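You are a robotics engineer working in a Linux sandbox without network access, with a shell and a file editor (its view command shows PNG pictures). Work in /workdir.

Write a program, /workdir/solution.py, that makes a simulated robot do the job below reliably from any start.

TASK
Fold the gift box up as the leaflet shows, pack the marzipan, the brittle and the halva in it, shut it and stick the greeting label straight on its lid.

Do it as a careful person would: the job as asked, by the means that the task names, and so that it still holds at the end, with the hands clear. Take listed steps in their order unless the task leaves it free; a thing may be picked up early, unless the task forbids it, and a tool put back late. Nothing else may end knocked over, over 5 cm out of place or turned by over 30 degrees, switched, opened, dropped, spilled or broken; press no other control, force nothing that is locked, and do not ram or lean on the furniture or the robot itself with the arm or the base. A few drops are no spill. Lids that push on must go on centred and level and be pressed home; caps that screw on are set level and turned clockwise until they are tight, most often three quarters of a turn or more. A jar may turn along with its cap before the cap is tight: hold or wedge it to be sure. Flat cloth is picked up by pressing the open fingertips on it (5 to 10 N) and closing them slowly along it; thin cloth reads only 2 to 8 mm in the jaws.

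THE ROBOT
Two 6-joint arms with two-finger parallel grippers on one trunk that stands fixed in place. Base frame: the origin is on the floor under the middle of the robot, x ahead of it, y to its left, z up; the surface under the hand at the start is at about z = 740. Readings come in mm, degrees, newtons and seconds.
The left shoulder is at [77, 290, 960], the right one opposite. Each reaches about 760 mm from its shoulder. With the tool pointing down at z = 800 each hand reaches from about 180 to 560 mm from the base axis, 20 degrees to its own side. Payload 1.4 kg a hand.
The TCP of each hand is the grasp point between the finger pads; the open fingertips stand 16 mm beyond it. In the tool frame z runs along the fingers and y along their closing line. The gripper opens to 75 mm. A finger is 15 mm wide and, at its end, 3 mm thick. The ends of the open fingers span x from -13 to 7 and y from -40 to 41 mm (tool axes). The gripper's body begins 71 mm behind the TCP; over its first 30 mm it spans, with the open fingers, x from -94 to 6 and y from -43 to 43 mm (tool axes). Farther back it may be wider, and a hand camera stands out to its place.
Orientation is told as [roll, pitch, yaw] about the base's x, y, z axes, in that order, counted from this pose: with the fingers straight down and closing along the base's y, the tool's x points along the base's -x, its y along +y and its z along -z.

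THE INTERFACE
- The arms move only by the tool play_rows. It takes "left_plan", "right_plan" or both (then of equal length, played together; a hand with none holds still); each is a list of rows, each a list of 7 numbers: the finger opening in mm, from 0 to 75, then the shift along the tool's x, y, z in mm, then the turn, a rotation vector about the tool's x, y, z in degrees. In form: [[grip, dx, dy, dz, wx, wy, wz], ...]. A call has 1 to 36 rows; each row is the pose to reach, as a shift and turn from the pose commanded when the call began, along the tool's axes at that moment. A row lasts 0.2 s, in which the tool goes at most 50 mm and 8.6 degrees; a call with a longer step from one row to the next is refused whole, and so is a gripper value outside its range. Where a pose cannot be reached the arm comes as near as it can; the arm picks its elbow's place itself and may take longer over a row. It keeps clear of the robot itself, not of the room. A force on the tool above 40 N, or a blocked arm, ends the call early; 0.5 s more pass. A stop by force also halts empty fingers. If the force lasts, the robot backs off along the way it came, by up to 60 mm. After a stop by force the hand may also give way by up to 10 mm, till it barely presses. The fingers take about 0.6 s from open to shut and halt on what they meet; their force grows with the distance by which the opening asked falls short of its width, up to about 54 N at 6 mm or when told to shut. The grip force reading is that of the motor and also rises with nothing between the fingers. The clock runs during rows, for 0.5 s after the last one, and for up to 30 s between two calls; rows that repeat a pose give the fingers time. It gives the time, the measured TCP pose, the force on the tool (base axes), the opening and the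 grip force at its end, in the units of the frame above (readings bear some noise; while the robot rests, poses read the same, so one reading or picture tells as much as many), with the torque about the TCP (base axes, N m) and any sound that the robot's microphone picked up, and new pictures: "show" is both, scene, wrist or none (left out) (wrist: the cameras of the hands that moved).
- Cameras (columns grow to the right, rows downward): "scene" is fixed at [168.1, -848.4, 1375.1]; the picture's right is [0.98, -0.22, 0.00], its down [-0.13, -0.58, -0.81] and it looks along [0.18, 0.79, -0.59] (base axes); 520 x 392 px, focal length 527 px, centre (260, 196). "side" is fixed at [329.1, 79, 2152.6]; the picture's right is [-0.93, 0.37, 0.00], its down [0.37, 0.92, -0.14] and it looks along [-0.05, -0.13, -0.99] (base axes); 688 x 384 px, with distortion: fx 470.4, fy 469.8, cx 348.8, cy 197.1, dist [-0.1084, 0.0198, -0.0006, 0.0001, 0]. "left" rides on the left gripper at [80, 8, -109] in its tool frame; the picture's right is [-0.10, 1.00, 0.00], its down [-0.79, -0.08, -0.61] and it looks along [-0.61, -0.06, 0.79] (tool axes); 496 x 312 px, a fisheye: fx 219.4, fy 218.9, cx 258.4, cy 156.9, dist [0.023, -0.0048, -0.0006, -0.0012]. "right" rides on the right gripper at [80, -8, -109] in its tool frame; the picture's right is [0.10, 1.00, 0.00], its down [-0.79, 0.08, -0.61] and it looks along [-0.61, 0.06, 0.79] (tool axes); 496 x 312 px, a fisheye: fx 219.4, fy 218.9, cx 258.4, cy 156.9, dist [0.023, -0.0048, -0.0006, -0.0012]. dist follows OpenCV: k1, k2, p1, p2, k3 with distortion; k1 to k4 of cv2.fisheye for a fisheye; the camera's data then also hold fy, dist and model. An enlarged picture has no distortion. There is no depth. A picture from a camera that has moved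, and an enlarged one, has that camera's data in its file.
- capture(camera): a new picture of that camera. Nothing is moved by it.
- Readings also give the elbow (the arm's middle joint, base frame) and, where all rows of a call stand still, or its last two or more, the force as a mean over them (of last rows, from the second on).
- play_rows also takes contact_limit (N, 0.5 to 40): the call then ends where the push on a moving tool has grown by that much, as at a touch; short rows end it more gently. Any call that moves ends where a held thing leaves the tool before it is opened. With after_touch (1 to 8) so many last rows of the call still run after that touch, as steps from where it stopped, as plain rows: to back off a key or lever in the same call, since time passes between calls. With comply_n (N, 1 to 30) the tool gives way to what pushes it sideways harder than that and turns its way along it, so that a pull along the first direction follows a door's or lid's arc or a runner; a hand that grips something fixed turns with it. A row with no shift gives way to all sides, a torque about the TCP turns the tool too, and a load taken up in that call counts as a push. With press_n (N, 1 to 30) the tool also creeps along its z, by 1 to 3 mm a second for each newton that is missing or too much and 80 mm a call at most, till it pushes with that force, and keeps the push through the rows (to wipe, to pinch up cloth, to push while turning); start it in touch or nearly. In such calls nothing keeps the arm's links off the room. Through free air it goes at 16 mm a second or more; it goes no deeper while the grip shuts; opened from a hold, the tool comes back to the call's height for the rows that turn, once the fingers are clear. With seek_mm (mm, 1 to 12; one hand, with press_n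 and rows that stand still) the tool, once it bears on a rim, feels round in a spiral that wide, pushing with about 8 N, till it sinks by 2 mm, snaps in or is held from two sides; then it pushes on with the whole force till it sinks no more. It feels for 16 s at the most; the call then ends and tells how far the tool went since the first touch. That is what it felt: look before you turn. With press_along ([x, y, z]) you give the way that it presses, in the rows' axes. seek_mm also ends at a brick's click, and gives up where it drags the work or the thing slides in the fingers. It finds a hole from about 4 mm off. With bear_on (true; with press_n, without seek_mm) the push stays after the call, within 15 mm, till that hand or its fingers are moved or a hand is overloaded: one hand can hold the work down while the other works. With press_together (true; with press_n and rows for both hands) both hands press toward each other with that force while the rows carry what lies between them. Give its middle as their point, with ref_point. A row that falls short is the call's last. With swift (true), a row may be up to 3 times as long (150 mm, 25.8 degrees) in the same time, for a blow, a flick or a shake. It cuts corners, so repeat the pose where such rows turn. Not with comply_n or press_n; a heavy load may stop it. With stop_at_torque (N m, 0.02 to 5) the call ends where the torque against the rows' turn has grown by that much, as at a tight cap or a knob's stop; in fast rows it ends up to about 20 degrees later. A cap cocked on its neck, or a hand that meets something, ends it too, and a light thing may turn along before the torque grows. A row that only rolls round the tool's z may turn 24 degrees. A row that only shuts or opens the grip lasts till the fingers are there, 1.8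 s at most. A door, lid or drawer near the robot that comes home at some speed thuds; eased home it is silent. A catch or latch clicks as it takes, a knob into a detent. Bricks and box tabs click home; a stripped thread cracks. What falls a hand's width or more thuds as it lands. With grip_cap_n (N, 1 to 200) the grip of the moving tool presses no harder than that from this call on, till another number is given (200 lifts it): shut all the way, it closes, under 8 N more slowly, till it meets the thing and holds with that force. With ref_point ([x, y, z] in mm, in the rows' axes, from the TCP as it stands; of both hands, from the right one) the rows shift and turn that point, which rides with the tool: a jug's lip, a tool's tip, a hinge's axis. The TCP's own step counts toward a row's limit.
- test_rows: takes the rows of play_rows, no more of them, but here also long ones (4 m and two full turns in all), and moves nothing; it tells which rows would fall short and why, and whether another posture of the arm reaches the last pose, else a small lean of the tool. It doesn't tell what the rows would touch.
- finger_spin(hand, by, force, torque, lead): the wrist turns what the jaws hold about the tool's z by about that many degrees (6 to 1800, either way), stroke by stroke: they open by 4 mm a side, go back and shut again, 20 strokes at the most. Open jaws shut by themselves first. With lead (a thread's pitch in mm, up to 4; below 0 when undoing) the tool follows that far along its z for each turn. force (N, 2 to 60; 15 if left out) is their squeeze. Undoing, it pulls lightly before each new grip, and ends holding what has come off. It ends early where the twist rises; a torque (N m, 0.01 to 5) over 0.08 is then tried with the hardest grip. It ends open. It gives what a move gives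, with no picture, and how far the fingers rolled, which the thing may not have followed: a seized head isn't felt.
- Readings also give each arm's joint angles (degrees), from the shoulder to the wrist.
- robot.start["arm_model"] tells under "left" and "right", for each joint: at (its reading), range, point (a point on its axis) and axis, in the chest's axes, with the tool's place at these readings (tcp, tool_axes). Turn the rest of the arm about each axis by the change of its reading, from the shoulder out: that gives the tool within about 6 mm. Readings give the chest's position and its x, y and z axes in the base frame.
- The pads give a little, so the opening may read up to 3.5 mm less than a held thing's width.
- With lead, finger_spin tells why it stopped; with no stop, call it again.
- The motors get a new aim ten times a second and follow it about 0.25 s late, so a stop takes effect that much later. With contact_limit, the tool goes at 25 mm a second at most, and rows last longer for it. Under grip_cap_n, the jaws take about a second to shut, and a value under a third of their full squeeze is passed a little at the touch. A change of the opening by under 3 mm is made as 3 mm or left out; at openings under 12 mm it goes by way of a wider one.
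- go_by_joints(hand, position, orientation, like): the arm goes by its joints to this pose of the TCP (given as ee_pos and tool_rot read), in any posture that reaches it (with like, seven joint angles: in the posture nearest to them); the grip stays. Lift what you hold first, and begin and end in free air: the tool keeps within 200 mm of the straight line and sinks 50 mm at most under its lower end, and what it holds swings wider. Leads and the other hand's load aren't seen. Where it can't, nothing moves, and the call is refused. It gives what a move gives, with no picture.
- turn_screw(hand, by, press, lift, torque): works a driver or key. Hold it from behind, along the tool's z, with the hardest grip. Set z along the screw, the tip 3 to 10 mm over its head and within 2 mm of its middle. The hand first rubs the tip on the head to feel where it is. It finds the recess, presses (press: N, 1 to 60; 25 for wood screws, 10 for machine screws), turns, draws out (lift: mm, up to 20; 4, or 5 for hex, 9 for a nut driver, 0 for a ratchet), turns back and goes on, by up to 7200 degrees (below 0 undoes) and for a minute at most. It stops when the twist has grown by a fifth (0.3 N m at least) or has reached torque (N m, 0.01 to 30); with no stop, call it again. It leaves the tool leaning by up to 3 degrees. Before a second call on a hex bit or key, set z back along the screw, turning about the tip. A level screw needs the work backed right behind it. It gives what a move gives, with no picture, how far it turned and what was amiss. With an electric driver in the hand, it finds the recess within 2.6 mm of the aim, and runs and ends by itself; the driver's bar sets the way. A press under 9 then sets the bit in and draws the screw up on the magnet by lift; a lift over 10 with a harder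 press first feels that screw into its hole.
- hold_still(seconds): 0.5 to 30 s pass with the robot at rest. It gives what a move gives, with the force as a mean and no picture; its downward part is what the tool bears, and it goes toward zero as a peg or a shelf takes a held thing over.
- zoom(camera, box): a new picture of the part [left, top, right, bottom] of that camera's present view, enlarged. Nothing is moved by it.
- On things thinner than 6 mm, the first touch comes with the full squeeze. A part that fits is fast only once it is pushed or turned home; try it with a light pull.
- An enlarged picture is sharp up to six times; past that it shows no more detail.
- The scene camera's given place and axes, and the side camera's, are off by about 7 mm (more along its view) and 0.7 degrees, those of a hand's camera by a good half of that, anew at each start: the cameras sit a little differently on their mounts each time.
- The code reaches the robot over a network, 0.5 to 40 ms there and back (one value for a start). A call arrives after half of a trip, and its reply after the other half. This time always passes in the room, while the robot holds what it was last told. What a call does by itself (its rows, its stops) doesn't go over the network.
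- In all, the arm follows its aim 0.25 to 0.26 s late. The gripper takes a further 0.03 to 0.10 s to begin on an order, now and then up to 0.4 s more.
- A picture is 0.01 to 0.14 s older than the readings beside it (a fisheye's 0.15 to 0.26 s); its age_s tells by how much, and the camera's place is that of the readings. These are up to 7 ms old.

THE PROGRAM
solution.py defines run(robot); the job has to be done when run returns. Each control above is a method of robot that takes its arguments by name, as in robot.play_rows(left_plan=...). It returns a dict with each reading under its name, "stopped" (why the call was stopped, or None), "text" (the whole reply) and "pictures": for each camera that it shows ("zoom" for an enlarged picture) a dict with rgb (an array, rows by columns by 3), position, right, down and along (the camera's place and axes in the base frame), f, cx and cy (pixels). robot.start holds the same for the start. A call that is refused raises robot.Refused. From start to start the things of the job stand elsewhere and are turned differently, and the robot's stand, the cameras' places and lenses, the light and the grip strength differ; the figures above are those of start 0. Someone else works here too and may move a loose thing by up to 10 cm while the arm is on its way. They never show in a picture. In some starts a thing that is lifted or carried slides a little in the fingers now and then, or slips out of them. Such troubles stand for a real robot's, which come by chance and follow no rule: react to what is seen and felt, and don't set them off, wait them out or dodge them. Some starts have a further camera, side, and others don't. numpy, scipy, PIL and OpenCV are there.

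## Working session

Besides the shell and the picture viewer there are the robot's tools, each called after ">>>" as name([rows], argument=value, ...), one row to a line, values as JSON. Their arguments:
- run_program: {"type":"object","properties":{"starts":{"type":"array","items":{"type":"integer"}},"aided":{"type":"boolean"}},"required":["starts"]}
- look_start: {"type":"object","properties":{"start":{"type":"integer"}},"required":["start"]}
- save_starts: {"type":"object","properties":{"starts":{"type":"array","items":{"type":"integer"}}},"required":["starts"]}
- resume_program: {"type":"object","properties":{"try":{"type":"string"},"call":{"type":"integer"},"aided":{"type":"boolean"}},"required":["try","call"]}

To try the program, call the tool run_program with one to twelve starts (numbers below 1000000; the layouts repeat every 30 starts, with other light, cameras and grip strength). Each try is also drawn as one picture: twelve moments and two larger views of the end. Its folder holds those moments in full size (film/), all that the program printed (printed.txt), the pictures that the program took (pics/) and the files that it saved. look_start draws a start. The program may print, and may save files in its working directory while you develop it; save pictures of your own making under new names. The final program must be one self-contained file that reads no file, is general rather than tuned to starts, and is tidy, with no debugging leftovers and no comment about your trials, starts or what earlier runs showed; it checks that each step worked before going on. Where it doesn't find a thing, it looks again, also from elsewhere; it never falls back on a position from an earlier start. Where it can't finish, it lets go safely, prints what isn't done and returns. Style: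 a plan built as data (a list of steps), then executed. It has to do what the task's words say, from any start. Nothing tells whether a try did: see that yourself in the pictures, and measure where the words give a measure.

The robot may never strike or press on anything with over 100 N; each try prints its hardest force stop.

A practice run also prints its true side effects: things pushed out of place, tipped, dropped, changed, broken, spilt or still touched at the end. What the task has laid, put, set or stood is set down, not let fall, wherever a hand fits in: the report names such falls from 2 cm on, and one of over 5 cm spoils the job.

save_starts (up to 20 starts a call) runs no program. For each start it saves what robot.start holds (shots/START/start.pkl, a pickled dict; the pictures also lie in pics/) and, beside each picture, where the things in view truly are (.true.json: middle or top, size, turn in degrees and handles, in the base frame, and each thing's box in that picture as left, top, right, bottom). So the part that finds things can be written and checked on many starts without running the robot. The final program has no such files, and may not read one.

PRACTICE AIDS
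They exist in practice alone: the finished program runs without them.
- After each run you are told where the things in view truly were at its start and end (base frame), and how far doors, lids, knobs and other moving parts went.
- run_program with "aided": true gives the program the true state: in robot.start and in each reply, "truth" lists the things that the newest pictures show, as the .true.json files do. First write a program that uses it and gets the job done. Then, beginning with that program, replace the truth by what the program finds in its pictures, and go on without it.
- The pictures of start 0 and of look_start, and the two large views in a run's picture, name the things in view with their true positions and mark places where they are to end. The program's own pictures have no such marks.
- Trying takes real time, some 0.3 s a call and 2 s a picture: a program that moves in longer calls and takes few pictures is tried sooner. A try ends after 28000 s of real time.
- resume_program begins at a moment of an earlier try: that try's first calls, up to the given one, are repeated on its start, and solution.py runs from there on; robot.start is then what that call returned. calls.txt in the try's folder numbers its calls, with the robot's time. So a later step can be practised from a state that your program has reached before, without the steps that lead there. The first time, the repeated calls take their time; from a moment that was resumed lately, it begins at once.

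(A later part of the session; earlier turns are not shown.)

```bash
cd /workdir; cat dev/core.py
```

```text
S=dict(left=1,right=-1); LR=dict(left='L',right='R'); OTHER=dict(left='right',right='left')
OPEN=75; TABLE=740.; CARD_Z=741.5
CREASE=.0138
class Trouble(Exception):
    """A step did not go as planned."""
def sincos(a): return np.sin(np.radians(a)),np.cos(np.radians(a))
def axes(z,x):
    z=np.array(z,float)/np.linalg.norm(z); x=np.array(x,float); x=x-z*(x@z); x/=np.linalg.norm(x)
    return np.stack([x,np.cross(z,x),z],1)
def hand(h,lean,pitch=0,yaw=0):
    """Tool axes: leaning outward, pitched (below 0 the fingers point ahead), and turned so that the camera goes outward."""
    return Rx(-S[h]*lean)@Ry(pitch)@Rz(-S[h]*yaw)@R0
def up(T,z): return planar(0,0,0,z)@T
def back_off(T,d): return T@planar(0,0,0,-d)
def yaw_of(T): return np.degrees(np.arctan2(T[1,0],T[0,0]))
def finger_points(gap):
    z=np.linspace(15,-50,27); edge=np.interp(-z,[-15,-6,15,30,40,43],[-4,-14,-35,-55,-75,-94]); thick=np.interp(-z,[-15,0,12,30,50],[3,5.3,7.6,15,24])
    P=np.vstack([np.c_[edge,0*z+3,z],np.c_[0*z+6,thick,z]])+[0,gap/2,0]
    return np.vstack([P,P*[1,-1,1]])
def touch(F,panel,R,spot,side=-1,gap=0):
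    """The tool's pose with its tip at a spot of a panel and the fingers just touching the outer (-1) or inner (1) face."""
    T=at([*spot,0],F[:3,:3].T@R); P=tf(T,finger_points(gap))
    T[2,3]+=side*(HALF_T-(P[outside(panel,P)<.5,2]*side).min())
    return F@T
class Core:
    def __init__(s,robot):
        s.robot=robot; s.bot=Bot(robot); s.arm=s.bot.arm; s.B=planar(350,-30,0,CARD_Z); s.ang={n:0. for n in NAMES}
        s.frame={}; s.packed={}; s.calibrated=False; s.label=None; s.locked=set(); s.labelled=False; s.holding=set(); s.error=(8,3.5)
    def move(s,**k): return s.bot.move(**k)
    def view(s,camera):
        p=s.robot.capture(camera=camera)['pictures'][camera]; hands=[(a.pose(),a.gap,h==camera) for h,a in s.arm.items()]
        if camera not in H: return View(p,camT(p),hands,None,(8,.8))
        a=s.arm[camera]; return View(p,a.camera(p),hands,tf(a.pose(),TIP),s.error)
    def look(s,*hs,scan={},moved=None,must=True):
        """Finds the box afresh with these hands' cameras; scan: hinges that have been worked, with the range they may be in."""
        views=[s.view(h) for h in hs]; moved=moved or ((3,3,1) if s.holding else (10,10,3))
        spread={n:2. for n in NAMES if s.ang[n]>5}; spread.update({n:12. for n in scan})
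        def fit(B,reaches):
            f=Fit(views,B,s.ang).refine(spread,moved,reaches)
            for n,(low,high) in scan.items(): f.scan(n,low,high)
            return f.refine({**spread,**{n:5. for n in scan}},(3,3,1),(6,4,2.5)) if scan else f
        f=fit(s.B,(14,8,5,3,2.5))
        if f.share<.8 and must:
            f=max([f]+[fit(B,(20,12,8,5,3,2.5)) for B in search(views,s.B,s.ang,24 if s.holding else 120,10 if s.holding else 35,3)],key=Fit.score)
        s.seen(hs,f)
        if not f.sound():
            if must: raise Trouble('the box is not to be made out')
            return f
        s.frame={h:E@inv(s.B)@f.B for h,E in s.frame.items()}|{h:E@f.B for h,E in zip(hs,f.shifts)}; s.B,s.ang=f.B,f.ang
        return f
    def seen(s,hs,f): pass
    def shift_box(s,place): s.frame={h:E@inv(s.B)@place for h,E in s.frame.items()}; s.B=place
    def home_pose(s,h,spot=(-25,160,185)):
        """Where a hand waits beside the box and looks at it, not too close to its own shoulder."""
        T=s.B@at(np.multiply(spot,[1,S[h],1]),hand(h,15,0,75))
        T[0,3]=max(T[0,3],77+np.sqrt(max(0,255**2-(S[h]*T[1,3]-290)**2)))
        return T
    def home(s,*hs):
        s.move(mm=35,deg=7,hold=2,**{h:(s.home_pose(h),None if h in s.bot.carrying else OPEN) for h in hs})
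        for h in hs:
            if s.arm[h].lost: s.bot.resync(h)
    def park(s,h): s.move(mm=35,deg=7,**{h:s.home_pose(h,(-25,235,190))})
    def survey(s,**scan):
        free=[h for h in H if h not in s.holding]; s.home(*free)
        return s.look(*free,scan=scan)
    def aim(s,grip=0,**poses):
        """Goes to these poses (box frame, the last near the work) and measures there how the box lies for each hand."""
        s.move(mm=35,deg=7,hold=2,**{h:[(s.frame[h]@T,grip) for T in Ts] for h,Ts in poses.items()})
        s.look(*poses,must=False)
    def hold(s,h,spot,R,force=11,gap=0):
        """Pins the card to the table with the fingertips."""
        T=at(spot,R)
        if h in s.holding: s.holding.remove(h); s.move(mm=25,**{h:[s.arm[h].goal]})
        else: s.move(mm=35,deg=7,**{h:(s.frame[h]@up(T,110),gap)})
        s.aim(gap,**{h:[up(T,30)]}); T=s.frame[h]@T
        s.move(mm=8,hold=1,**{h:[(up(T,10),gap),(T,gap),(T,gap,[0,0,-force])]}); s.holding.add(h)
    def let_go(s,h):
        if h in s.holding:
            T=s.arm[h].goal; s.holding.remove(h); gap=s.arm[h].grip or 30*(s.arm[h].gap>1)
            s.move(mm=25,kw=dict(grip_cap_n=200),**{h:[T,(T,gap),(T,gap),back_off(T,15),up(back_off(T,70),50)]})
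    def stroke(s,h,panel,keys,spot,side=-1,push=1.,gap=0):
        """Waypoints (box frame) that swing a panel through keys of (angle, lean, pitch, yaw), with the force its crease takes."""
        keys=np.c_[keys,np.broadcast_to(spot,(len(keys),2))]; p=PANELS[panel]; way=[]; width=np.ptp(p['poly']@p['axis'][:2])
        for t in np.linspace(0,len(keys)-1,int(np.abs(np.diff(keys[:,0])).sum()/9)+2):
            a,*turn,x,y=[np.interp(t,range(len(keys)),k) for k in keys.T]; F=frames({**s.ang,panel:a})[panel]
            radius=np.linalg.norm(np.cross([x,y,0]-p['piv'],p['axis'])); bend=max(0,min(a-s.ang[panel],max(.45*a,15))) if side<0 else -15
            way.append((touch(F,panel,hand(h,*turn),(x,y),side,gap),gap,F[:3,2]*push*CREASE*width*bend/radius))
        return way[:1]*2+way
    def follow(s,ways,**k):
        return s.move(**{'mm':10,**k},**{h:[(s.frame[h]@w[0],w[1],s.frame[h][:3,:3]@(w[2] if len(w)>2 else np.zeros(3))) for w in way] for h,way in ways.items()})
    def expect(s,ok,otherwise):
        if not ok: raise Trouble(otherwise)
    def gripping(s,what,*hs): s.expect(min(s.arm[h].gap for h in hs)>.8,what+' is not in the jaws')
    def wait(s,seconds): s.bot.take(s.robot.hold_still(seconds=seconds))
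    # ---- finding the blank and calibrating the arms on it
    def find_blank(s):
        views=[s.view(c) for c in s.robot.start['pictures']]
        fits=[Fit(views,B,s.ang).refine({},(15,15,5),(24,16,10,6,4,2.5)) for B in search(views,planar(350,-30,0,CARD_Z),s.ang,220,45,2)]
        f=max(fits,key=Fit.score)
        if not f.sound(): raise Trouble('the blank is not to be made out')
        s.B=f.B; s.frame={h:s.B for h in H}; s.least_x=s.B[0,3]-65-.9*abs(yaw_of(s.B))
    def calibrate(s):
        """Looks at the flat blank from several postures and fits each arm's joint offsets and camera mount."""
        x,y=np.clip(s.B[0,3]+50,340,420),s.B[1,3]*.7; shots={h:[] for h in H}
        s.move(mm=35,deg=7,**{h:T_(a.pose()[:3,:3],np.r_[a.pose()[:2,3],max(a.pose()[2,3],950)]) for h,a in s.arm.items()})
        for dx,dy,z,*turn in ((-20,150,930,10,0,0),(20,120,870,0,-25,-20),(-30,170,860,48,5,0),(30,180,875,30,-25,25),(-40,150,885,20,-5,85),(10,165,845,20,0,10)):
            s.move(mm=35,deg=7,hold=3,**{h:(T_(hand(h,*turn),[x+dx,y+S[h]*dy,z]),OPEN) for h in H})
            for h,a in s.arm.items():
                v=s.view(h); f=Fit([v],s.B,s.ang).refine({},(.01,.01,.01),(26,18,12,8,5,3,2.5))
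                if f.sound(): shots[h].append((a.q.copy(),a.bend(a.q,a.lag())-a.off,inv(a.K.fk(a.q))@camT(v.p),inv(f.shifts[0]@s.B)@v.C,np.abs(a.qc-a.q),v.p))
        if min(map(len,shots.values()))<4: raise Trouble('too few views of the blank')
        mounts={h:fit_mount([t[5] for t in shots[h]],shots[h][0][2],OPEN) for h in H}
        def misses(x):
            out=[]
            for h,own in zip(H,x[3:].reshape(2,12)):
                out.append(np.linalg.cholesky(mounts[h][1]).T@(own[6:]-mounts[h][0]))
                for q,bend,X,C,_,_ in shots[h]:
                    model=s.arm[h].K.fk(q+bend+own[:6]); true=s.B@planar(*x[:3])@C@inv(X@delta(own[6:]))
                    out.append(np.r_[tf(true,TIP)-tf(model,TIP),logR(true[:3,:3]@model[:3,:3].T)*4])
            return np.ravel(out)*2
        own=np.r_[1/np.array([1,1.2,1.2,2,1.5,2]),np.zeros(6)]
        x,r,_=robust_fit(misses,np.r_[np.zeros(9),mounts['left'][0],np.zeros(6),mounts['right'][0]],2,3,np.r_[1/6,1/6,1,own,own])
        if np.percentile(np.abs(r),90)>14: raise Trouble('the views of the blank disagree')
        for h,own in zip(H,x[3:].reshape(2,12)):
            a=s.arm[h]; a.off,a.mount=own[:6],own[6:]; a.goal=a.pose(); a.dead=(DEAD+np.median([t[4] for t in shots[h]],0))/2
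        s.B=s.B@planar(*x[:3]); s.frame={h:s.B for h in H}; s.error=(4,1.2); s.calibrated=True
```

```bash
cd /workdir; cat dev/fold.py
```

```text
def prising(length,start,squeeze,top):
    """The way of a pad that lifts a flap by its edge: the flap's angle, distance from the hinge, height, squeeze, and press on the table."""
    edge=length*sincos(start)[1]-2; way=[(0,edge,0,0,4),(0,edge,0,squeeze,4),(0,edge,0,squeeze,4),(0,edge,0,squeeze,0)]
    for a in np.linspace(start,top,9)[1:]:
        below=max(length*sincos(start)[0],np.interp(a,(30,65),(0,13)))
        way.append((a,length*sincos(a)[1]-2,length*sincos(a)[0]-below,squeeze*np.interp(a,(0,45,65),(1,.7,.1)),0))
    return way
EAR_REACH=472
class Fold(Placing):
    def pads(s,x,way,lean=14,**k):
        """Moves both outer finger pads alike; way: (y, z, squeeze, press). Returns where the pads are in the box frame."""
        pad={h:[1,S[h]*OPEN/2,15] for h in H}
        s.follow({h:[(at([x,S[h]*y,z+s.floor[h]],hand(h,lean),pad[h]),OPEN,[0,-S[h]*f,-fz]) for y,z,f,fz in way] for h in H},**k)
        return {h:tf(inv(s.frame[h])@s.arm[h].pose(),pad[h]) for h in H}
    def prise(s,x,root,length,top=40):
        """Lifts two opposite flaps off the table by squeezing their edges between the hands' pads."""
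        edge=root+length; s.floor={h:0 for h in H}
        s.aim(OPEN,**{h:[at([x,S[h]*(edge+12),z],hand(h,14),[1,S[h]*OPEN/2,15]) for z in (90,28)] for h in H})
        p=s.pads(x,[(edge+12,12,0,0),(edge+12,-1.5,0,0),(edge+12,-1.5,0,4)],hold=1); s.floor={h:p[h][2]+1.5 for h in H}
        s.pads(x,[(edge-2,-1.5,0,4),(edge-2,-1.5,9,4)],mm=5,hold=1)
        arc=[(root+length*sincos(a)[1]-2,length*sincos(a)[0]-3,9*(1-a/70),0) for a in (6,12,20,30,top)]
        s.pads(x,[(edge-2,-1.5,9,0)]+arc,mm=5,hold=10)
        s.pads(x,[(arc[-1][0]+4,arc[-1][1]-6,0,0),(edge+12,20,0,0)],mm=12,hold=2)
    def ear_grip(s,h,wall,ear=58,slant=38,out=32,along=38,side=0):
        """The tool's pose (box frame) with a back ear between the pads, the fingers slanted in the ear's plane."""
        u,w=np.array([0,S[h],0.]),np.array([1,0,0.]); si,co=sincos(slant); name='earB'+LR[h]
        return frames({'back':wall,name:ear})[name]@at([XW+along,S[h]*(YEAR+out),side],axes(-(co*u+si*w),si*u-co*w),[1,0,15])
    def flat_place(s):
        """The nearest place for the flat blank where both hands reach its back ears and have room there; None if it lies there."""
        now=np.array([*s.B[:2,3],yaw_of(s.B)]); shifts=np.array([(x,y,a) for x in range(-120,41,10) for y in range(-120,121,10) for a in range(-30,31,5)])
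        places=now+shifts; far=places[:,0]+300*sincos(places[:,2])[1]+65*np.abs(sincos(places[:,2])[0]); still=np.flatnonzero(~shifts.any(1))[0]
        cost=np.linalg.norm(shifts*[1,1,3],axis=1)*.3+4*np.maximum(0,np.where(shifts.any(1),16,3)-s.clearance(places,ROOM['flat']))
        cost+=5*np.maximum(0,far-max(far[still],545))+5*np.maximum(0,s.least_x-20-places[:,0])
        for h in H:
            ear=places[:,:2]+np.c_[np.cross([0,0,1],np.c_[sincos(places[:,2])[::-1]+(0*far,)])[:,:2]]*S[h]*140+np.c_[sincos(places[:,2])[::-1]]*90
            cost+=5*np.maximum(0,np.linalg.norm(ear-[60,S[h]*300],axis=1)-EAR_REACH-14*~shifts.any(1))
        best=np.argmin(cost)
        return None if best==still else planar(*places[best],CARD_Z)
    def drag_grip(s,h,place):
        """The easiest way (box frame) for a hand's fingertips to bear on the blank, both where it lies and at this place."""
        options=[(abs(pitch)+abs(x-10)*.1+abs(yaw-60)*.05,at([x,S[h]*100,HALF_T],Rz(-yaw_of(s.B@interp(np.eye(4),inv(s.B)@place,.5)))@hand(h,12,pitch,yaw)))
                 for x in (-35,10,50) for pitch in (0,-15) for yaw in (0,30,60,90)]
        return min(options,key=lambda o:o[0]+s.strain(h,s.B@o[1],s.B@up(o[1],70),place@o[1]))[1]
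    def drag_blank(s):
        """Draws the flat blank, under the fingertips of both hands, to where its back wall can be raised."""
        for _ in range(3):
            s.survey(); place=s.flat_place()
            if place is None: return
            print('   drag to',ints([*place[:2,3],yaw_of(place)]))
            pad={h:s.drag_grip(h,place) for h in H}; way=inv(s.B)@place; s.aim(**{h:[up(pad[h],70),up(pad[h],25)] for h in H})
            def pull(h):
                d=(s.frame[h]@way@pad[h]-s.frame[h]@pad[h])[:3,3]; return d/max(10,np.linalg.norm(d))*4-[0,0,5]
            s.move(mm=8,hold=2,**{h:[(s.frame[h]@pad[h],0),(s.frame[h]@pad[h],0,[0,0,-5])] for h in H})
            s.move(mm=200,deg=90,hold=2,**{h:[(s.frame[h]@interp(np.eye(4),way,t)@pad[h],0,pull(h)) for t in np.linspace(0,1,24)] for h in H})
            s.shift_box(place); s.follow({h:[(pad[h],0),(up(pad[h],50),0)] for h in H})
    def prise_back_ears(s):
        s.prise(88,YEAR,56.8); s.ang.update(earBL=16,earBR=16); s.look(*H,scan=dict(earBL=(0,40),earBR=(0,40)))
    def haul(s,grip,walls,place):
        """Takes both hands through their grips at these wall angles while they slide the box to a place. The box is then taken to lie where they really got."""
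        way=inv(s.B)@place; shares=np.linspace(0,1,len(walls))
        s.follow({h:[(interp(np.eye(4),way,t)@up(grip(h,a),-1.5),0) for a,t in zip(walls,shares)] for h in H},hold=2)
        meant,got=(np.array([tf(T,TIP)[:2] for T in poses]) for poses in ([a.goal for a in s.arm.values()],[a.pose() for a in s.arm.values()]))
        turn=np.degrees(np.angle(complex(*(got[0]-got[1]))/complex(*(meant[0]-meant[1]))))
        s.shift_box(planar(*got.mean(0),turn)@planar(*-meant.mean(0),0)@place); s.follow({h:[(up(grip(h,walls[-1]),-1.5),0)] for h in H},hold=2)
    def raise_back(s):
        """Takes the back wall by both ears, stands it up and carries the blank to the working place by it."""
        place=s.best_place('walls',390,415); place=s.B if place is None else place; print('   to',ints([*place[:2,3],yaw_of(place)]))
        arc=[(YEAR+56.8*sincos(a)[1],56.8*sincos(a)[0]-15,0,0) for a in (22,30,40,50,58)]
        s.pads(88,[(YEAR+63,4,0,0)]+arc,mm=8,hold=1)
        def first(h,wall,out=32): return s.ear_grip(h,wall,58,0,out,28)
        s.follow({h:[(first(h,0,38),14),(first(h,0),14),(first(h,0),0)] for h in H},hold=2); s.gripping('an ear',*H)
        s.haul(first,(8,16,24,32,40,48),interp(s.B,place,.8))
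        for h in H:
            s.follow({h:[(first(h,48),16)]+[(s.ear_grip(h,48),gap) for gap in (16,16,0)]},hold=2); s.gripping('an ear',h)
        s.haul(s.ear_grip,np.linspace(48,86,6),place)
        if apart(s.B,place)@[1,2]>12: s.haul(s.ear_grip,(86,86,86),place@interp(np.eye(4),inv(s.B)@place,.7))
        s.ang.update(back=86,earBL=58,earBR=58)
    def crease_back(s):
        """One hand clamps its ear flat, the other pushes the other ear flat; then the first folds the wall far over, so that it stays upright."""
        def clamp(h,wall,out=33,along=40,side=0): return s.ear_grip(h,wall,0,62,out,along,side)@planar(0,0,180)
        def aside(h,y=180,z=110): return at([0,S[h]*y,z],hand(h,28,-10,-10))
        def release(h):
            s.holding={OTHER[h]}; s.ang['earB'+LR[h]]=34
            s.follow({h:[(s.ear_grip(h,86),26),(s.ear_grip(h,86),26),(s.ear_grip(h,86,out=70,along=70),26),(aside(h),OPEN)]},mm=20,deg=7,hold=3)
            s.look(h,scan={'back':(60,100),'earB'+LR[h]:(15,60)},moved=(15,15,5))
        h=min(H,key=lambda h:s.strain(h,s.B@clamp(h,86),s.B@clamp(h,143))); o=OTHER[h]; flat=partial(clamp,h); print('to',h)
        release(h); wall=s.ang['back']; s.ang['earB'+LR[h]]=2
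        s.follow({h:[(flat(wall,75,85,18),OPEN),(flat(wall,62,55,18),OPEN),(flat(wall,33,34,16),OPEN)]},mm=14,deg=7,hold=1)
        s.follow({h:[(flat(wall,33,34,16*t),max(10,OPEN*t)) for t in (.7,.4,.1,0)]+[(flat(wall),10),(flat(wall),0)]},mm=8,hold=3); s.gripping('the ear',h)
        release(o); ear='earB'+LR[o]; way=s.stroke(o,ear,[(s.ang[ear]+22,8,-36,90),(-4,8,-36,90)],(XW+28,S[o]*(YEAR+40)),1)
        s.follow({o:[(up(way[0][0],70),0)]},mm=25,deg=7); s.follow({o:[way[0][:2]]+way}); s.wait(5)
        s.follow({o:[way[0][:2],(up(way[0][0],70),0),(inv(s.B)@s.home_pose(o,(-20,250,160)),0)]},mm=25,deg=7)
        s.follow({h:[(flat(a),0) for a in (95,105,115,125,135,143)]},hold=1); s.wait(8)
        s.follow({h:[(flat(a),0) for a in (130,115,100,87)]+[(flat(87),60),(flat(87,side=12),60),(flat(87,70,80,12),60),(aside(h,z=140),OPEN)]},mm=15,deg=7)
        s.holding=set(); s.ang.update(back=80,earBL=8,earBR=8); s.survey(back=(0,100),earBL=(0,60),earBR=(0,60),lid=(0,40))
    def lift_front(s):
        """Prises the front wall off the table by its edge, while the left hand pins the base right behind it."""
        h='right'; back=[1,-3.3,15]; s.hold('left',(20,16,HALF_T),hand('left',41,-5,90),16)
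        def pad(r,z,f=0,fz=0,pitch=3,y=-58): return at([-XW-r,y,z],hand(h,4,pitch,90),back),0,[f,.2*f,-fz]
        s.aim(right=[pad(72,90,y=-110)[0],pad(72,28)[0]])
        for _ in range(5):
            start=s.ang['front']; edge,high=62.4*sincos(start)[1]-1,62.4*sincos(start)[0]
            if start>19: return
            s.follow({h:[pad(72,12),pad(72,-1.5),pad(72,-1.5,0,3)]},hold=1); floor=max(-3,tf(inv(s.frame[h])@s.arm[h].pose(),back)[2]); print('   floor',round(floor,1))
            way=[pad(70,floor,3,3),pad(edge,floor,4,3),pad(edge,floor,6,3),pad(edge,floor,7,2,-10),pad(edge,floor,6,0,-10)]
            way+=[pad(62.4*sincos(a)[1]-1,floor+62.4*sincos(a)[0]-high,6-a/30,0,-10-min(8,a/4)) for a in np.linspace(start,72 if start>6 else 38,9)]
            s.follow({h:way},mm=6); s.wait(2); s.follow({h:[pad(62,26,pitch=-14),pad(76,28)]},hold=3); s.look(h,scan=dict(front=(0,60)))
        s.expect(s.ang['front']>19,'the front wall did not lift')
    def crease_front(s):
        h='right'; way=s.stroke(h,'front',[(max(37,s.ang['front']+5),14,-28,90),(90,32,-20,78),(115,38,-15,50),(146,40,-15,22)],(-XW-46,-28))
        s.follow({h:[(up(back_off(way[0][0],8),-6)@planar(0,22,0),0)]+way+[(*way[-1][:2],way[-1][2]*1.6)]})
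        s.wait(8)
        s.follow({h:[w[:2] for w in way[::-2][:4]]+[(at((-100,-40,60),hand(h,28,-18,80)),0),(at((-90,-90,120),hand(h,20,-5,80)),0)]},mm=18)
        s.let_go('left'); s.ang.update(front=80); s.survey(front=(0,100))
        if s.ang['front']<70: raise Trouble('the front wall does not stand')
    def crease_ear(s,h,wall):
        """Swings an ear far in, stroking it downward so that its wall stays upright. A finger of the other hand keeps the wall from tipping inward."""
        ear='ear'+wall+LR[h]; sign=1 if wall=='B' else -1; keys=EAR_KEYS[wall]; spots=[(sign*(XW+z),S[h]*(YEAR+r)) for z,r in ((28,31),(30,35),(23,38),(10,41))]
        if h in s.holding: s.let_go(h); s.home(h)
        s.hold(OTHER[h],(sign*5,-S[h]*45,HALF_T),hand(OTHER[h],25,0,90),14,OPEN)
        way=s.stroke(h,ear,[(s.ang[ear]-15,*keys[0][1:])]+keys[1:],spots); first=way[0][0]
        if wall=='B':
            s.aim(**{h:[at((10,S[h]*190,z),hand(h,45,-15)) for z in (120,75)]}); way=[(at((82,S[h]*172,54),hand(h,45,-4)),0)]+way
        else: s.aim(**{h:[back_off(first,90),back_off(first,45)]})
        s.follow({h:way}); s.wait(6)
        leave=s.stroke(h,ear,[keys[3],keys[2],(62,*keys[2][1:])],[spots[3],spots[3],spots[2]])
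        s.follow({h:[w[:2] for w in leave]+[(back_off(leave[-1][0],80),0)]},mm=18)
        s.ang[ear]=80; s.survey(**{ear:(0,100)})
EAR_KEYS=dict(F=[(0,14,-18,90),(45,22,-18,70),(95,40,-10,35),(147,48,-6,20)],B=[(0,45,0,0),(45,48,-6,0),(95,48,-24,0),(149,42,-44,0)])
```

```bash
cd /workdir; cat dev/steps.py dev/drv.py dev/lg.sh
```

```text
from collections import Counter, namedtuple
# A stage: what it does, how to tell that it is done, the hinges that it works (with their ranges), and its steps.
Stage=namedtuple('Stage','name done hinges steps')
def folded(hinge,least,*sides):
    """A test that a hinge is bent far enough, or is kept so by one of these locked sides."""
    return lambda job:job.ang[hinge]>least or not job.locked.isdisjoint(sides)
def build_plan():
    plan=[Stage('find the blank',lambda job:job.calibrated,{},[('find_blank',),('calibrate',)]),
          Stage('find the sweets and the label',lambda job:job.label is not None,{},[('find_things',)]),
          Stage('fold the back wall up',folded('back',60,*H),dict(back=(0,100),earBL=(0,60),earBR=(0,60)),[('drag_blank',),('prise_back_ears',),('raise_back',),('crease_back',)]),
          Stage('fold the front wall up',folded('front',60,*H),dict(front=(0,100)),[('lift_front',),('crease_front',)])]
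    for h in ('right','left'):
        for wall,word in (('F','front'),('B','back')):
            ear='ear'+wall+LR[h]; plan.append(Stage(f'fold the {h} {word} ear in',folded(ear,62,h),{ear:(0,100)},[('crease_ear',h,wall)]))
    for h,before,steady in (('right',[],('hold_back_wall','left')),('left',[('hold_side_wall','right')],('hold_side_wall','right'))):
        outer='outer'+LR[h]
        plan.append(Stage(f'lift the {h} side flap',folded(outer,33,h),{outer:(0,90)},[('slide_box',h,372,420),*before,('lift_side',h)]))
        plan.append(Stage(f'roll the {h} side over the ears',lambda job,h=h:h in job.locked,{outer:(0,90)},[steady,('roll_side',h),('lock_side',h)]))
    for name in SWEETS:
        first=[('slide_box','lid',372,385)]*(name==SWEETS[0])
        plan.append(Stage(f'pack the {name}',lambda job,name=name:name in job.packed,{},[*first,('park','right'),('pick',name),('pack',name)]))
    for h in ('right','left'):
        wing='wing'+LR[h]; plan.append(Stage(f'fold the {h} wing of the lid in',folded(wing,62),{wing:(0,110)},[('hold_tuck',OTHER[h]),('crease_wing',h)]))
    return plan+[Stage('fold the tuck flap',folded('tuck',45),dict(tuck=(0,100)),[('pin_box','left'),('fold_tuck','right')]),
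                 Stage('shut the lid',folded('lid',84),dict(lid=(-10,92)),[('shut_lid','right')]),
                 Stage('stick the label on the lid',lambda job:job.labelled,{},[('take_label',),('stick_label',),('smooth_label',)])]
TRIES=3
class Job(Label):
    def withdraw(s):
        """Lets go of the card and draws both hands back the way that their fingers came."""
        s.holding=set(); queue=sorted(H,key=lambda h:-s.arm[h].goal[2,3])
        for h in queue:
            a=s.arm[h]; clear=up(back_off(a.goal,60),10)
            try:
                if h in s.bot.carrying: s.move(**{h:up(a.goal,max(0,850-tf(a.goal,TIP)[2]))})
                elif tf(a.goal,TIP)[2]<900:
                    gap=max(a.grip,min(OPEN,a.gap+20)*(a.gap>1)); s.move(kw=dict(grip_cap_n=200),**{h:[(a.goal,gap)]*3+[back_off(a.goal,15),clear,planar(0,S[h]*25,0,45)@clear]})
            except Trouble:
                if len(queue)<5: queue.append(h)
    def perform(s,name,*args): getattr(s,name)(*args)
    def attempt(s,stage,steps):
        try:
            for step in steps: s.perform(*step)
        except (Trouble,s.robot.Refused) as trouble:
            print(f'{stage.name}: {trouble}'); s.perform('recover',stage.hinges)
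    def recover(s,hinges):
        """Clears the hands and finds out afresh, from one viewpoint after another, how the box lies."""
        for rise in (0,60,-30):
            try:
                s.check_load(); s.withdraw()
                for h in H if s.calibrated else ():
                    s.travel(h,up(s.home_pose(h),rise),None if h in s.bot.carrying else OPEN)
                    if s.arm[h].lost: s.bot.resync(h)
                if s.calibrated: s.look(*H,scan=hinges)
                break
            except (Trouble,s.robot.Refused) as trouble: print(f'looking again: {trouble}')
        s.locked|={h for h in H if s.ang['outer'+LR[h]]>82 and s.ang['top'+LR[h]]+s.ang['inner'+LR[h]]>165}
    def work(s,plan):
        tries=Counter()
        while (stage:=next((stage for stage in plan if not stage.done(s)),None)):
            tries[stage.name]+=1; s.expect(tries[stage.name]<=TRIES,'it has been tried %d times'%TRIES)
            s.attempt(stage,stage.steps)
_print=print; _log=[]
def print(*a,**k):
    if LOUD: _print(*a,**k)
    with open('log.txt','a') as f: _print(*a,**k,file=f)
LOUD=0
def ints(v): return ','.join(f'{x:.0f}' for x in v)
SHORT={'front wall':'front','back wall':'back','lid':'lid','tuck flap':'tuck'}
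for s_,n_ in (('left','L'),('right','R')):
    SHORT.update({s_+' outer wall':'outer'+n_,s_+' wall top':'top'+n_,s_+' inner wall':'inner'+n_,s_+' front ear':'earF'+n_,s_+' back ear':'earB'+n_,s_+' lid wing':'wing'+n_})
class Rec:
    def __init__(s,robot,n):
        s._r=robot; s.start=robot.start; s.Refused=robot.Refused; s.n=n; s.things={}; s.fresh={}; s.eat(robot.start)
    def eat(s,r):
        for t in r.get('truth',[]):
            s.things[t['name']]=t
            if 'now' in t and t['name'][9:] in SHORT: s.fresh[SHORT[t['name'][9:]]]=t['now']
    def __getattr__(s,n):
        def f(**k):
            if n=='play_rows': s.fresh={}
            r=getattr(s._r,n)(**k); s.n+=1; s.eat(r)
            if 'heard' in r: print('   HEARD',s.n,r['heard'])
            return r
        return f
class Dev(Job):
    def check_things(s):
        T=s.robot.things
        for n,P in {**s.sweets,'greeting label':s.label}.items():
            if n in T: print('   ',n[:4],ints([*(P[:2,3]-T[n]['centre'][:2]),(yaw_of(P)-T[n]['yaw']+45)%90-45]),end='')
        print()
    def rel(s,name,turn=0):
        t=s.robot.things.get(name)
        if not t: return ''
        D=inv(s.true_B())@planar(*t['centre'][:2],t['yaw']+turn,t['centre'][2]); return ints([*D[:3,3],yaw_of(D),t['tilt']])
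    def label_truth(s): return s.rel('greeting label',90)
    def lies(s,name): s.view('left'); print('   lies',s.rel(name),round(s.packed[name]))
    def view(s,camera):
        v=super().view(camera); s.views.append((s.step,camera,v.p,v.C,{h:(a.pose(),a.gap) for h,a in s.arm.items()},dict(s.robot.things))); return v
    def true_B(s):
        t=s.robot.things.get('gift box')
        if not t: return s.B
        lid=s.robot.things.get('gift box lid')
        if s.ang['lid']>84 and lid and lid['now']>84: return planar(*lid['centre'][:2],np.degrees(np.arctan2(lid['axis'][0],-lid['axis'][1])),CARD_Z)@planar(-LID_MIDDLE,0,0)
        return planar(*t['centre'][:2],t['yaw']+90,CARD_Z)
    def seen(s,hs,f):
        r=s.robot; D=inv(s.true_B())@f.B if r.things else np.eye(4); bad=[f'{n}={f.ang[n]:.0f}({a:.0f})' for n,a in r.fresh.items() if abs(a-f.ang[n])>(25 if n[:3] in ('top','inn') else 7)]
        if bad or not f.sound() or f.share<.66 or np.linalg.norm(D[:2,3])>20 or VERBOSE:
            print(f'  look#{len(s.log)}',''.join(h[0] for h in hs),f.count,f'{f.share:.2f} d{ints([*D[:2,3],yaw_of(D)])}',*bad,*[ints(e[:3]) for e in f.errors if VERBOSE])
        s.log.append(dict(step=s.step,views=[(v.p,v.C,v.pivot,v.error) for v in f.views],hs=hs,hands={h:(a.pose(),a.gap) for h,a in s.arm.items()},B0=s.B,ang0=dict(s.ang),B=f.B,ang=dict(f.ang),shifts=f.shifts,true=dict(r.fresh),trueB=s.true_B() if r.things else None))
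    def peek(s,name='',cam='scene',size=210,at=(10,0,60)):
        p=s.cams.get(cam) or s.robot.capture(camera=cam)['pictures'][cam]; s.cams[cam]=p
        m=tf(s.B,at); u=project(p,m); w=size*p['f']/np.linalg.norm(m-p['position']); hh,ww=p['rgb'].shape[:2]
        r=s.robot.zoom(camera=cam,box=[int(v) for v in (max(0,u[0]-w),max(0,u[1]-w*.7),min(ww,u[0]+w),min(hh,u[1]+w*.7))])
        s.peeks.append((f'{s.step} {name}',r['pictures']['zoom']['rgb']))
    def state(s,names=None): return ' '.join(f'{n}={a:.0f}' for n,a in s.ang.items() if abs(a)>9 and n not in s.robot.fresh and names is None).upper()+' '+ ' '.join(f'{n}={a:.0f}' for n,a in sorted(s.robot.fresh.items()) if (abs(a)>4 if names is None else n in names))
    def follow(s,ways,**k):
        n=max(map(len,ways.values()))
        if not TRACE or n<=TRACE[0] or not s.step.startswith(TSTEP): return super().follow(ways,**k)
        for i in range(0,n,TRACE[0]):
            r=super().follow({h:w[i:i+TRACE[0]] or w[-1:] for h,w in ways.items()},**k); [s.robot.capture(camera=c) for c in list(s.cams)+list(ways)]
            print('   ',i,ints([*s.true_B()[:2,3],yaw_of(s.true_B()),s.robot.things['gift box']['tilt']]),s.state(TRACE[1:]).split('  ')[-1],*[f'{ints(tf(inv(s.frame[h])@s.arm[h].pose(),TIP))} e{ints(s.frame[h][:3,:3].T@s.bot.err(h))}' for h in ways],*[f'F{ints(s.bot.r[h+"_wrist_force"])}' for h in H],*[f'dq{(s.arm[h].qc-s.arm[h].q).round(1)}' for h in ways if DQ])
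            if TPEEK: s.peek(str(i),**TPEEK)
        return r
    def wait(s,seconds):
        super().wait(seconds)
        if PEEK and seconds>=PEEK: s.peek('wait',**WPEEK); [s.robot.capture(camera=c) for c in WCAM]; [s.robot.capture(camera=c) for c in s.cams]; print('   held',ints([*s.true_B()[:2,3],yaw_of(s.true_B())]) if s.robot.things else '',s.state(WATCH),*[f'e{ints(s.bot.err(h))}' for h in H])
    def attempt(s,stage,steps):
        s.stage=stage.name; s.index=len(stage.steps)-len(steps); super().attempt(stage,steps)
    def perform(s,name,*args):
        s.count+=1; s.index+=1; s.step=f'{s.count}{name}'
        if name=='recover':
            s.troubles.append(f'{s.last}@{s.robot.n}'); s.index=99; s.peek('trouble'); [s.view(h) for h in H]
            if len(s.troubles)>MAXT: raise Finished
        s.last=s.step; super().perform(name,*args); t=s.robot.things.get('gift box')
        print(s.count,name,*[a for a in args if isinstance(a,str)],'@',s.robot.n,ints([*t['centre'][:2],t['yaw']+90,t['tilt']]) if t else '',s.state())
        d={k:v for k,v in s.__dict__.items() if k not in ('robot','bot','arm','log','peeks','views')}
        pickle.dump({**d,'n':s.robot.n,'things':s.robot.things,'carrying':s.bot.carrying,'heard':s.bot.heard,'arm':{h:a.__dict__|{'K':a.K.__dict__} for h,a in s.arm.items()}},open(f'state{s.count}.pkl','wb'))
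        if ' '.join([name,*map(str,args)]).startswith(LAST): raise Finished
class Finished(Exception): pass
def drive(robot,resume=None):
    """resume: (run, number of the last step done)"""
    if resume:
        d=pickle.load(open(f'/workdir/runs/{resume[0]}/state{resume[1]}.pkl','rb')); s=Dev.__new__(Dev); s.robot=Rec(robot,d.pop('n')); s.robot.things=d.pop('things')
        s.bot=Bot.__new__(Bot); s.bot.robot=s.robot; s.bot.r=robot.start; s.bot.heard=d.pop('heard'); s.bot.carrying=d.pop('carrying') or {}; s.arm=s.bot.arm={}
        for h,v in d.pop('arm').items():
            a=s.arm[h]=Arm.__new__(Arm); a.__dict__.update(v); a.K=Kin.__new__(Kin); a.K.__dict__.update(v['K'])
        s.__dict__.update(d); s.ang.update(FIX); s.__dict__.update(SET)
    else: s=Dev(Rec(robot,0)); s.cams={c:p for c,p in robot.start['pictures'].items() if c not in H}; s.count=-1
    open('log.txt','w').close(); s.log=[]; s.peeks=[]; s.views=[]; s.troubles=[]; trail=[]; play=s.bot.play; plan=build_plan()
    def logged(ways,*a,**k):
        trail.extend((s.step,h,s.B,w[0],w[1],dict(s.ang),s.frame[h],s.robot.n,[(ways[g][min(i,len(ways[g])-1)][:2] if g in ways else (a.goal,a.grip)) for g,a in s.arm.items() if g!=h][0]) for h,v in ways.items() for i,w in enumerate(v)); return play(ways,*a,**k)
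    s.bot.play=logged
    try:
        if resume:
            stage=next(t for t in plan if t.name==s.stage); s.attempt(stage,stage.steps[s.index:])
        s.work(plan); _print('DONE',s.robot.n,'label',s.label_truth(),*[s.rel(n) for n in SWEETS],s.troubles)
    except Finished: _print('END',s.step,s.robot.n,s.troubles)
    except (Trouble,robot.Refused) as e: print('GIVEUP',s.step,e); _print('GIVEUP',s.step,s.robot.n,e,s.troubles); s.peek('trouble'); [s.view(h) for h in H]
    finally: pickle.dump((s.log,s.peeks),open('log.pkl','wb')); pickle.dump(s.views,open('views.pkl','wb')); pickle.dump(trail,open('trail.pkl','wb'))
DQ=0; WATCH=None; WPEEK={}; WCAM=(); VERBOSE=0; PEEK=3; FIX={}; SET={}; TRACE=None; TPEEK=None; TSTEP=""; MAXT=3
def trace_moves(cams=('scene',),**pk):
    def move(s,**k):
        r=s.bot.move(**k); [s.robot.capture(camera=c) for c in cams]; B=s.true_B()
        print('   mv',s.robot.n,ints([*B[:2,3],yaw_of(B)]),s.label_truth(),*[f'{h[0]}:{ints(tf(inv(s.frame[h])@s.arm[h].pose(),TIP))} e{ints(s.bot.err(h))}' for h in H if h in k],s.state(WATCH or ()).split('  ')[-1])
        if pk: s.peek(**pk)
        return r
    Dev.move=move
#!/bin/sh
# lg.sh RUN START [from step]
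awk -v f="${3:-0}" 'BEGIN{p=(f==0)} /^[0-9]+ [a-z_]+ /{if($1>=f-1)p=1} p' /workdir/runs/$1_start$2/log.txt | sed -E 's/ [A-Z]{3,6}=-?[0-9]+//g; s/ [a-zA-Z]+=(8[6-9]|9[0-3])\b//g' | cut -c1-${C:-190}
```

```bash
cd /workdir; cat dev/mot.py dev/nav.py
```

```text
H=('left','right')
DEAD=np.array([.34,1.2,.93,.74,.72,.62])
LASH=np.array([.18,.08,.05,.08,.08,.16])
STIFF=np.radians([75,70,70,10,10,10.])
FLEX=np.array([0,.02,.01,.6,.38,.3])
GIVE=.45
TIP=np.array([1.,0,16])
def grav(K,q):
    T,p,a=K.chain(q)
    tau=np.zeros(6)
    for c,m,l in (((p[1]+p[2])/2,1.5,2),((p[2]+p[3])/2,1.,3),(p[4],.8,5),(tf(T,[-40,0,-110]),1.,6)):
        tau[:l]+=np.sum(a[:l]*np.cross((c-p[:l])/1000,[0,0,-9.8*m]),1)
    return tau
# The hand as balls (tool frame: middle and radius), for keeping it clear of the robot's crossbeam and shoulders.
BALLS=np.array([(x,side*y,z,r) for x,y,z,r in ((88,6,-122,30),(-6,45,-52,37),(-78,34,-59,46),(2,39,3,25),(-47,0,-189,54)) for side in (1,-1)])
def body_room(T):
    x,y,z=tf(T,BALLS[:,:3]).T; y=np.abs(y)
    def beyond(*d): return np.linalg.norm(np.maximum(d,0),axis=0)+np.minimum(np.max(d,0),0)
    return (np.minimum(beyond(x-149,np.abs(z-827)-24,y-418),beyond(np.hypot(x-36,y-290)-57,z-990))-BALLS[:,3]).min()
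def shun_body(T,room=6):
    """The pose tilted about the fingertips, by 20 degrees at most, till it is clear of the robot."""
    for _ in range(20):
        if body_room(T)>room: break
        slope=np.array([body_room(at(tf(T,TIP),rv(e)@T[:3,:3]))-body_room(T) for e in np.eye(3)])
        T=at(tf(T,TIP),rv(slope/(np.linalg.norm(slope)+1e-6))@T[:3,:3])
    return T
class Arm:
    def __init__(s,h,r,model):
        s.h=h; s.K=Kin(model); s.off=np.zeros(6); s.mount=np.zeros(6); s.dead=DEAD.copy()
        s.q=joints(r,h); s.read(r); s.qc=s.q.copy(); s.cmd=s.K.fk(s.q); s.grip=min(75,r[h+'_finger_gap']); s.load=np.zeros(6); s.goal=s.pose(); s.F=np.zeros(3); s.lost=False
    def read(s,r):
        s.q=s.K.ik(pose(r,s.h),joints(r,s.h))[0]; s.gap=r[s.h+'_finger_gap']
    def lag(s): return np.clip((s.qc-s.load-s.q)/(.7*s.dead),-1,1)
    def bend(s,q,lag): return s.off+FLEX*grav(s.K,q)-LASH*lag
    def pose(s): return s.K.fk(s.q+s.bend(s.q,s.lag()))
    def camera(s,p): return s.pose()@inv(s.K.fk(s.q))@camT(p)@delta(s.mount)
    def rows(s,way):
        warned=0; out=[]; q=s.q.copy(); lag=s.lag()
        for T,g,F in way:
            qt,err=s.K.ik(T,q+s.off,spare=3.5)
            if err>3 and not warned: warned=1; print('unreachable',s.h,T[:3,3],R2rpy(T[:3,:3]),qt,err)
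            if err>12: raise Trouble('the %s hand cannot reach its work'%s.h)
            qn=qt-s.bend(qt,0)
            lag=np.clip(lag+(qn+LASH*lag-q)/.15,-1,1)
            q=qn+LASH*lag
            _,p,a=s.K.chain(q)
            load=np.sum(a*np.cross((tf(T,TIP)-p)/1000,F),1)/STIFF
            qc=np.clip(q+lag*s.dead+load,s.K.rng[:,0]+.3,s.K.rng[:,1]-.3)
            out.append((shun_body(s.K.fk(qc)),g,qc,load))
        return out
def apart(A,B):
    """The distance and the angle between two poses."""
    return np.array([np.linalg.norm(A[:3,3]-B[:3,3]),np.linalg.norm(logR(A[:3,:3].T@B[:3,:3]))])
def as_row(start,T,grip):
    D=inv(start)@T
    return [float(x) for x in (np.clip(grip,0,75),*D[:3,3],*logR(D[:3,:3]))]
SHORTFALL=' hand out of reach, approached as far as the arm can'
class Bot:
    """Moves the arms along ways of (pose, opening, force), and keeps track of what they were last told."""
    def __init__(s,robot):
        s.robot=robot; s.r=robot.start; s.heard=[]; s.carrying={}
        s.arm={h:Arm(h,s.r,s.r['arm_model'][h]) for h in H}
    def take(s,r):
        s.r=r; s.heard+=re.findall(r'\w+',str(r.get('heard','')))
        for a in s.arm.values(): a.read(r)
        return r
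    def resync(s,h):
        """After a stop the commanded pose is known only roughly. This sets it anew; the hand must be in free air."""
        a=s.arm[h]; pose={'position':a.cmd[:3,3].tolist(),'orientation':R2rpy(a.cmd[:3,:3]).tolist()}
        s.take(s.robot.go_by_joints(hand=h,like=s.r[h+'_joint angles'],**pose)); a.lost=False
    def play(s,ways,patience=5,**kw):
        n=max(len(v) for v in ways.values()); ways={h:v+[v[-1]]*(n-len(v)) for h,v in ways.items()}
        rows={h:s.arm[h].rows(v) for h,v in ways.items()}; fine={h:[(s.arm[h].cmd,)] for h in ways}; source=[0]
        for i in range(n):
            m=int(np.ceil(max(1e-3,*(max(apart(fine[h][-1][0],rows[h][i][0])/[49,8.4]) for h in ways)))); source+=[i]*m
            for h in ways: fine[h]+=[(interp(fine[h][-1][0],rows[h][i][0],(k+1)/m),)+rows[h][i][1:] for k in range(m)]
        for k in range(1,len(source),36):
            r=s.take(s.robot.play_rows(**{h+'_plan':[as_row(s.arm[h].cmd,T,g) for T,g,_,_ in v[k:k+36]] for h,v in fine.items()},**kw))
            hitch=r['stopped'] or ' '.join(r.get(h+SHORTFALL,'') for h in ways).strip()
            ended=re.search(r'row (\d+)',hitch); row=min(len(source)-1,k+(int(ended[1])-1 if ended else 35))
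            for h,v in fine.items():
                a=s.arm[h]; a.cmd,a.grip,a.qc,a.load=v[row]; a.goal=ways[h][source[row]][0]
                short=re.search(r'short by (\S+) mm and (\S+) deg',r.get(h+SHORTFALL,''))
                if short:
                    part=np.array(short.groups(),float)@[1,3]/(apart(a.cmd,v[row-1][0])@[1,3]+.1)
                    a.cmd=interp(a.cmd,v[row-1][0],min(1,part)); a.lost=True
            if not hitch: continue
            print('   HITCH',hitch[:110],*[ints(s.arm[h].goal[:3,3]) for h in ways])
            if r['stopped']:
                kept={h:[(a.goal,a.grip,a.F)] for h,a in s.arm.items()}
                s.halted()
                if patience and 'left the tool' in hitch and not s.carrying:
                    return s.play({**kept,**{h:v[source[row]:] for h,v in ways.items()}},patience-1,**kw)
            elif patience:
                rest=[i for i in range(source[row],n) if any(apart(v[i][0],v[source[row]][0])@[1,3]>4 or v[i][1]!=s.arm[h].grip for h,v in ways.items())]
                return s.play({h:v[rest[0]:] for h,v in ways.items()},patience-1,**kw) if rest else r
            for a in s.arm.values(): a.goal=a.pose(); a.F=np.zeros(3); a.lost=True
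            raise Trouble(hitch)
        return s.r
    def move(s,mm=20,deg=5,hold=0,kw={},**tg):
        """each target: pose or (pose, grip[, force])"""
        legs={}
        for h,Ts in tg.items():
            if not isinstance(Ts,list): Ts=[Ts]
            a=s.arm[h]; A=a.goal; g0=a.grip; F0=a.F; v=[]
            for T in Ts:
                T=T if isinstance(T,tuple) else (T,)
                B=T[0]; g1=T[1] if len(T)>1 and T[1] is not None else g0; F1=np.array(T[2],float) if len(T)>2 else np.zeros(3)
                n=int(max(1,np.ceil(np.linalg.norm(A[:3,3]-B[:3,3])/mm),np.ceil(np.linalg.norm(logR(A[:3,:3].T@B[:3,:3]))/deg),np.ceil(np.linalg.norm(F1-F0)/3)))
                v+=[(interp(A,B,t),g0+(g1-g0)*t,F0+(F1-F0)*t) for t in np.arange(1,n+1)/n]
                A,g0,F0=B,g1,F1
            legs[h]=v+[v[-1]]*hold; a.F=F0
        return s.play(legs,**kw)
    def press(s,h,force):
        """Lets a hand that bears on something creep down till it presses with this force."""
        a=s.arm[h]; before=s.r[h+'_wrist_force'][2]; a.lost=True
        r=s.take(s.robot.play_rows(**{h+'_plan':[as_row(a.cmd,a.cmd,a.grip)]*12},press_n=force,press_along=(-a.cmd[2,:3]).tolist()))
        a.cmd=T_(np.eye(3),[0,0,(before-r[h+'_wrist_force'][2])/GIVE])@a.cmd
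        if r['stopped']: s.halted()
    def halted(s):
        for a in s.arm.values(): a.qc=a.q.copy(); a.cmd=a.K.fk(a.q); a.load=np.zeros(6)
    def err(s,h):
        a=s.arm[h]; return tf(a.pose(),TIP)-tf(a.goal,TIP)
def at(p,R,pt=TIP): return T_(R,np.asarray(p,float)-R@np.asarray(pt,float))
def hand_cloud(gap):
    pairs=[(part[:,None]+part[None]).reshape(-1,3)/2 for part in hand_parts(gap)]
    wrist=[(-44+60*c,60*si,z) for si,c in zip(*sincos(np.arange(0,360,45))) for z in (-165,-220)]
    return np.unique(np.vstack(pairs+[wrist,np.linspace((0,0,-125),(70,0,-122),4)]).round(),axis=0)
def slab(T,length,width): return tf(T,[(x,y,0) for x in np.linspace(-length/2,length/2,int(length/18)+2) for y in np.linspace(-width/2,width/2,int(width/18)+2)])
class Travel(Core):
    def obstacles(s):
        """Points on top of everything that stands on the table."""
        F=stack(s.B,s.ang); P=[carry(F,RIM[::5],RIM_PANEL[::5]),carry(F,INNER,INNER_PANEL)]
        P+=[slab(up(T,SIZE[n][2]),*SIZE[n][:2]) for n,T in s.sweets.items()]
        return np.vstack(P+[slab(s.label@planar(40,0,0),120,118),slab(s.label,85,60)])
    def room(s,poses,gap,load=()):
        """The least clearance of the hand, and of what it carries, in these poses."""
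        tops=s.obstacles(); cloud=np.vstack([hand_cloud(gap),*load]); least=[]
        for T in poses:
            P=tf(T,cloud); P=P[P[:,2]<tops[:,2].max()+40]; near=tops[np.linalg.norm(tops[:,:2]-T[:2,3],axis=1)<300]
            d=P[:,None]-near; d[...,2]=np.maximum(d[...,2],0)
            least.append(min(np.sqrt((d*d).sum(2).min(initial=1600)),(P[:,2]-TABLE+15).min(initial=40)))
        return np.array(least)
    def posture(s,h,T):
        a=s.arm[h]; bearing=np.degrees(np.arctan2(S[h]*T[1,3]-300,T[0,3]-60))
        return min((a.K.ik(T,[15-bearing,45,75,50,90,roll],50,3.5) for roll in (-50,50)),key=lambda t:t[1])
    def strain(s,h,*poses):
        """A cost for poses that lie beyond the arm's reach or close to the robot's body."""
        costs=[]
        for T in poses:
            q,miss=s.posture(h,T); costs.append(25*miss+2*max(0,18-body_room(T))+4*max(0,q[2]-145))
        return max(costs)
    def in_reach(s,h,T):
        return h+' hand would fall short' not in s.robot.test_rows(**{h+'_plan':[as_row(s.arm[h].cmd,T,0)]})
    def travel(s,h,goal,grip=None,load=(),mm=35):
        """Goes to a pose by the lowest way that is clear of the things on the table, turning the joints evenly."""
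        a=s.arm[h]; grip=a.grip if grip is None else grip; ways=[]
        def raised(T,z): return up(T,max(0,z-tf(T,TIP)[2]))
        for z in (0,830,880,930,1010):
            for beside in ([],[s.B@at([-50,S[h]*240,95],hand(h,0,-20))]):
                stops=[a.goal]+[raised(T,z) for T in [a.goal]+beside+[goal]]+[goal]; qs=[s.posture(h,T)[0] for T in stops]
                way=[a.K.fk(q) for p,n in zip(qs,qs[1:]) for q in np.linspace(p,n,int(np.abs(n-p).max()/5)+2)[1:] if np.abs(n-p).max()>.1]
                room=s.room([a.goal]+way+[goal],max(grip,a.gap),load); ends=np.minimum(np.linalg.norm([T[:3,3]-a.goal[:3,3] for T in [a.goal]+way+[goal]],axis=1)/4+room[0],
                     np.linalg.norm([T[:3,3]-goal[:3,3] for T in [a.goal]+way+[goal]],axis=1)/4+room[-1])
                ways.append(((room-np.minimum(22,.7*ends)).min(),way))
                if ways[-1][0]>=0: break
            if ways[-1][0]>=0: break
        margin,way=max(ways,key=lambda w:w[0])
        if margin<0: print('   tight way',h,round(margin))
        s.move(mm=mm,deg=8,hold=2,**{h:[(T,grip) for T in way[:-1]+[goal]]})
LOOKOUTS=dict(left=[(400,310,910),(400,430,900),(400,200,900),(530,330,890),(290,330,900)],right=[(430,-400,960),(430,-300,960),(430,-480,960),(500,-400,930),(350,-400,960)])
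class Finding(Travel):
    def hunt(s,*names):
        """Looks over the table from one place after another till it has seen these things. Returns their poses."""
        found={n:(None,0) for n in names}; sought={h:[n for n in names if (n=='label')==(h=='right')] for h in H}
        for k in range(5):
            hs=[h for h in H if any(found[n][1]<.65 for n in sought[h])]; goals={h:at(LOOKOUTS[h][k],hand(h,0,-15,70)) for h in hs}
            if s.label is None and hs:
                s.move(mm=35,deg=7,hold=2,**{h:[(up(s.arm[h].goal,max(0,930-s.arm[h].goal[2,3])),OPEN),(goals[h],OPEN)] for h in hs})
            for h in hs:
                if s.label is not None: s.travel(h,goals[h],OPEN)
                v=s.view(h)
                for n in sought[h]:
                    found[n]=max(found[n],find_label(v) if n=='label' else find_block(v,n,BOARD_Z-2,(150,800),(-150,560)),key=lambda f:f[1])
            if hs: print('   found',*[f'{n}={score:.2f}' for n,(_,score) in found.items()])
        for n,(_,score) in found.items(): s.expect(score>.4,'the %s is not to be found'%n)
        return {n:T for n,(T,_) in found.items()}
    def find_things(s):
        s.sweets=s.hunt(*SIZE); s.label=s.sweets.pop('label')
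        places=np.array([T[:2,3] for T in s.sweets.values()]); row=np.linalg.svd(places-places.mean(0))[2][0]
        s.board=planar(*places.mean(0),np.degrees(np.arctan2(row[1],row[0])),BOARD_Z); s.check_things()
```

```bash
cd /workdir; C=190 dev/lg.sh 114 2 5 | head -70
```

```text
4 prise_back_ears @ 42 275,3,-28,0  earBL=16 earBR=17
   to 390,-60,0
5 raise_back @ 52 398,-60,-4,2 earBL=64 earBR=53
to left
   held 391,-64,-4 earBR=13 e-2,3,3 e-2,-0,-2
   held 373,-69,-5 back=139 earBL=-5 e-10,-3,-0 e-1,-1,-1
6 crease_back @ 74 399,-69,-6,0 earBL=12 earBR=4
   floor -0.1
   floor 0.5
   floor 0.1
  look#10 r 118 0.41 d12,13,-2
fold the front wall up: the box is not to be made out
8 recover @ 104 400,-71,-6,0 earBL=12 earBR=4
   floor -0.4
   floor 0.6
   floor 0.7
   floor -0.0
   floor 0.0
fold the front wall up: the front wall did not lift
```

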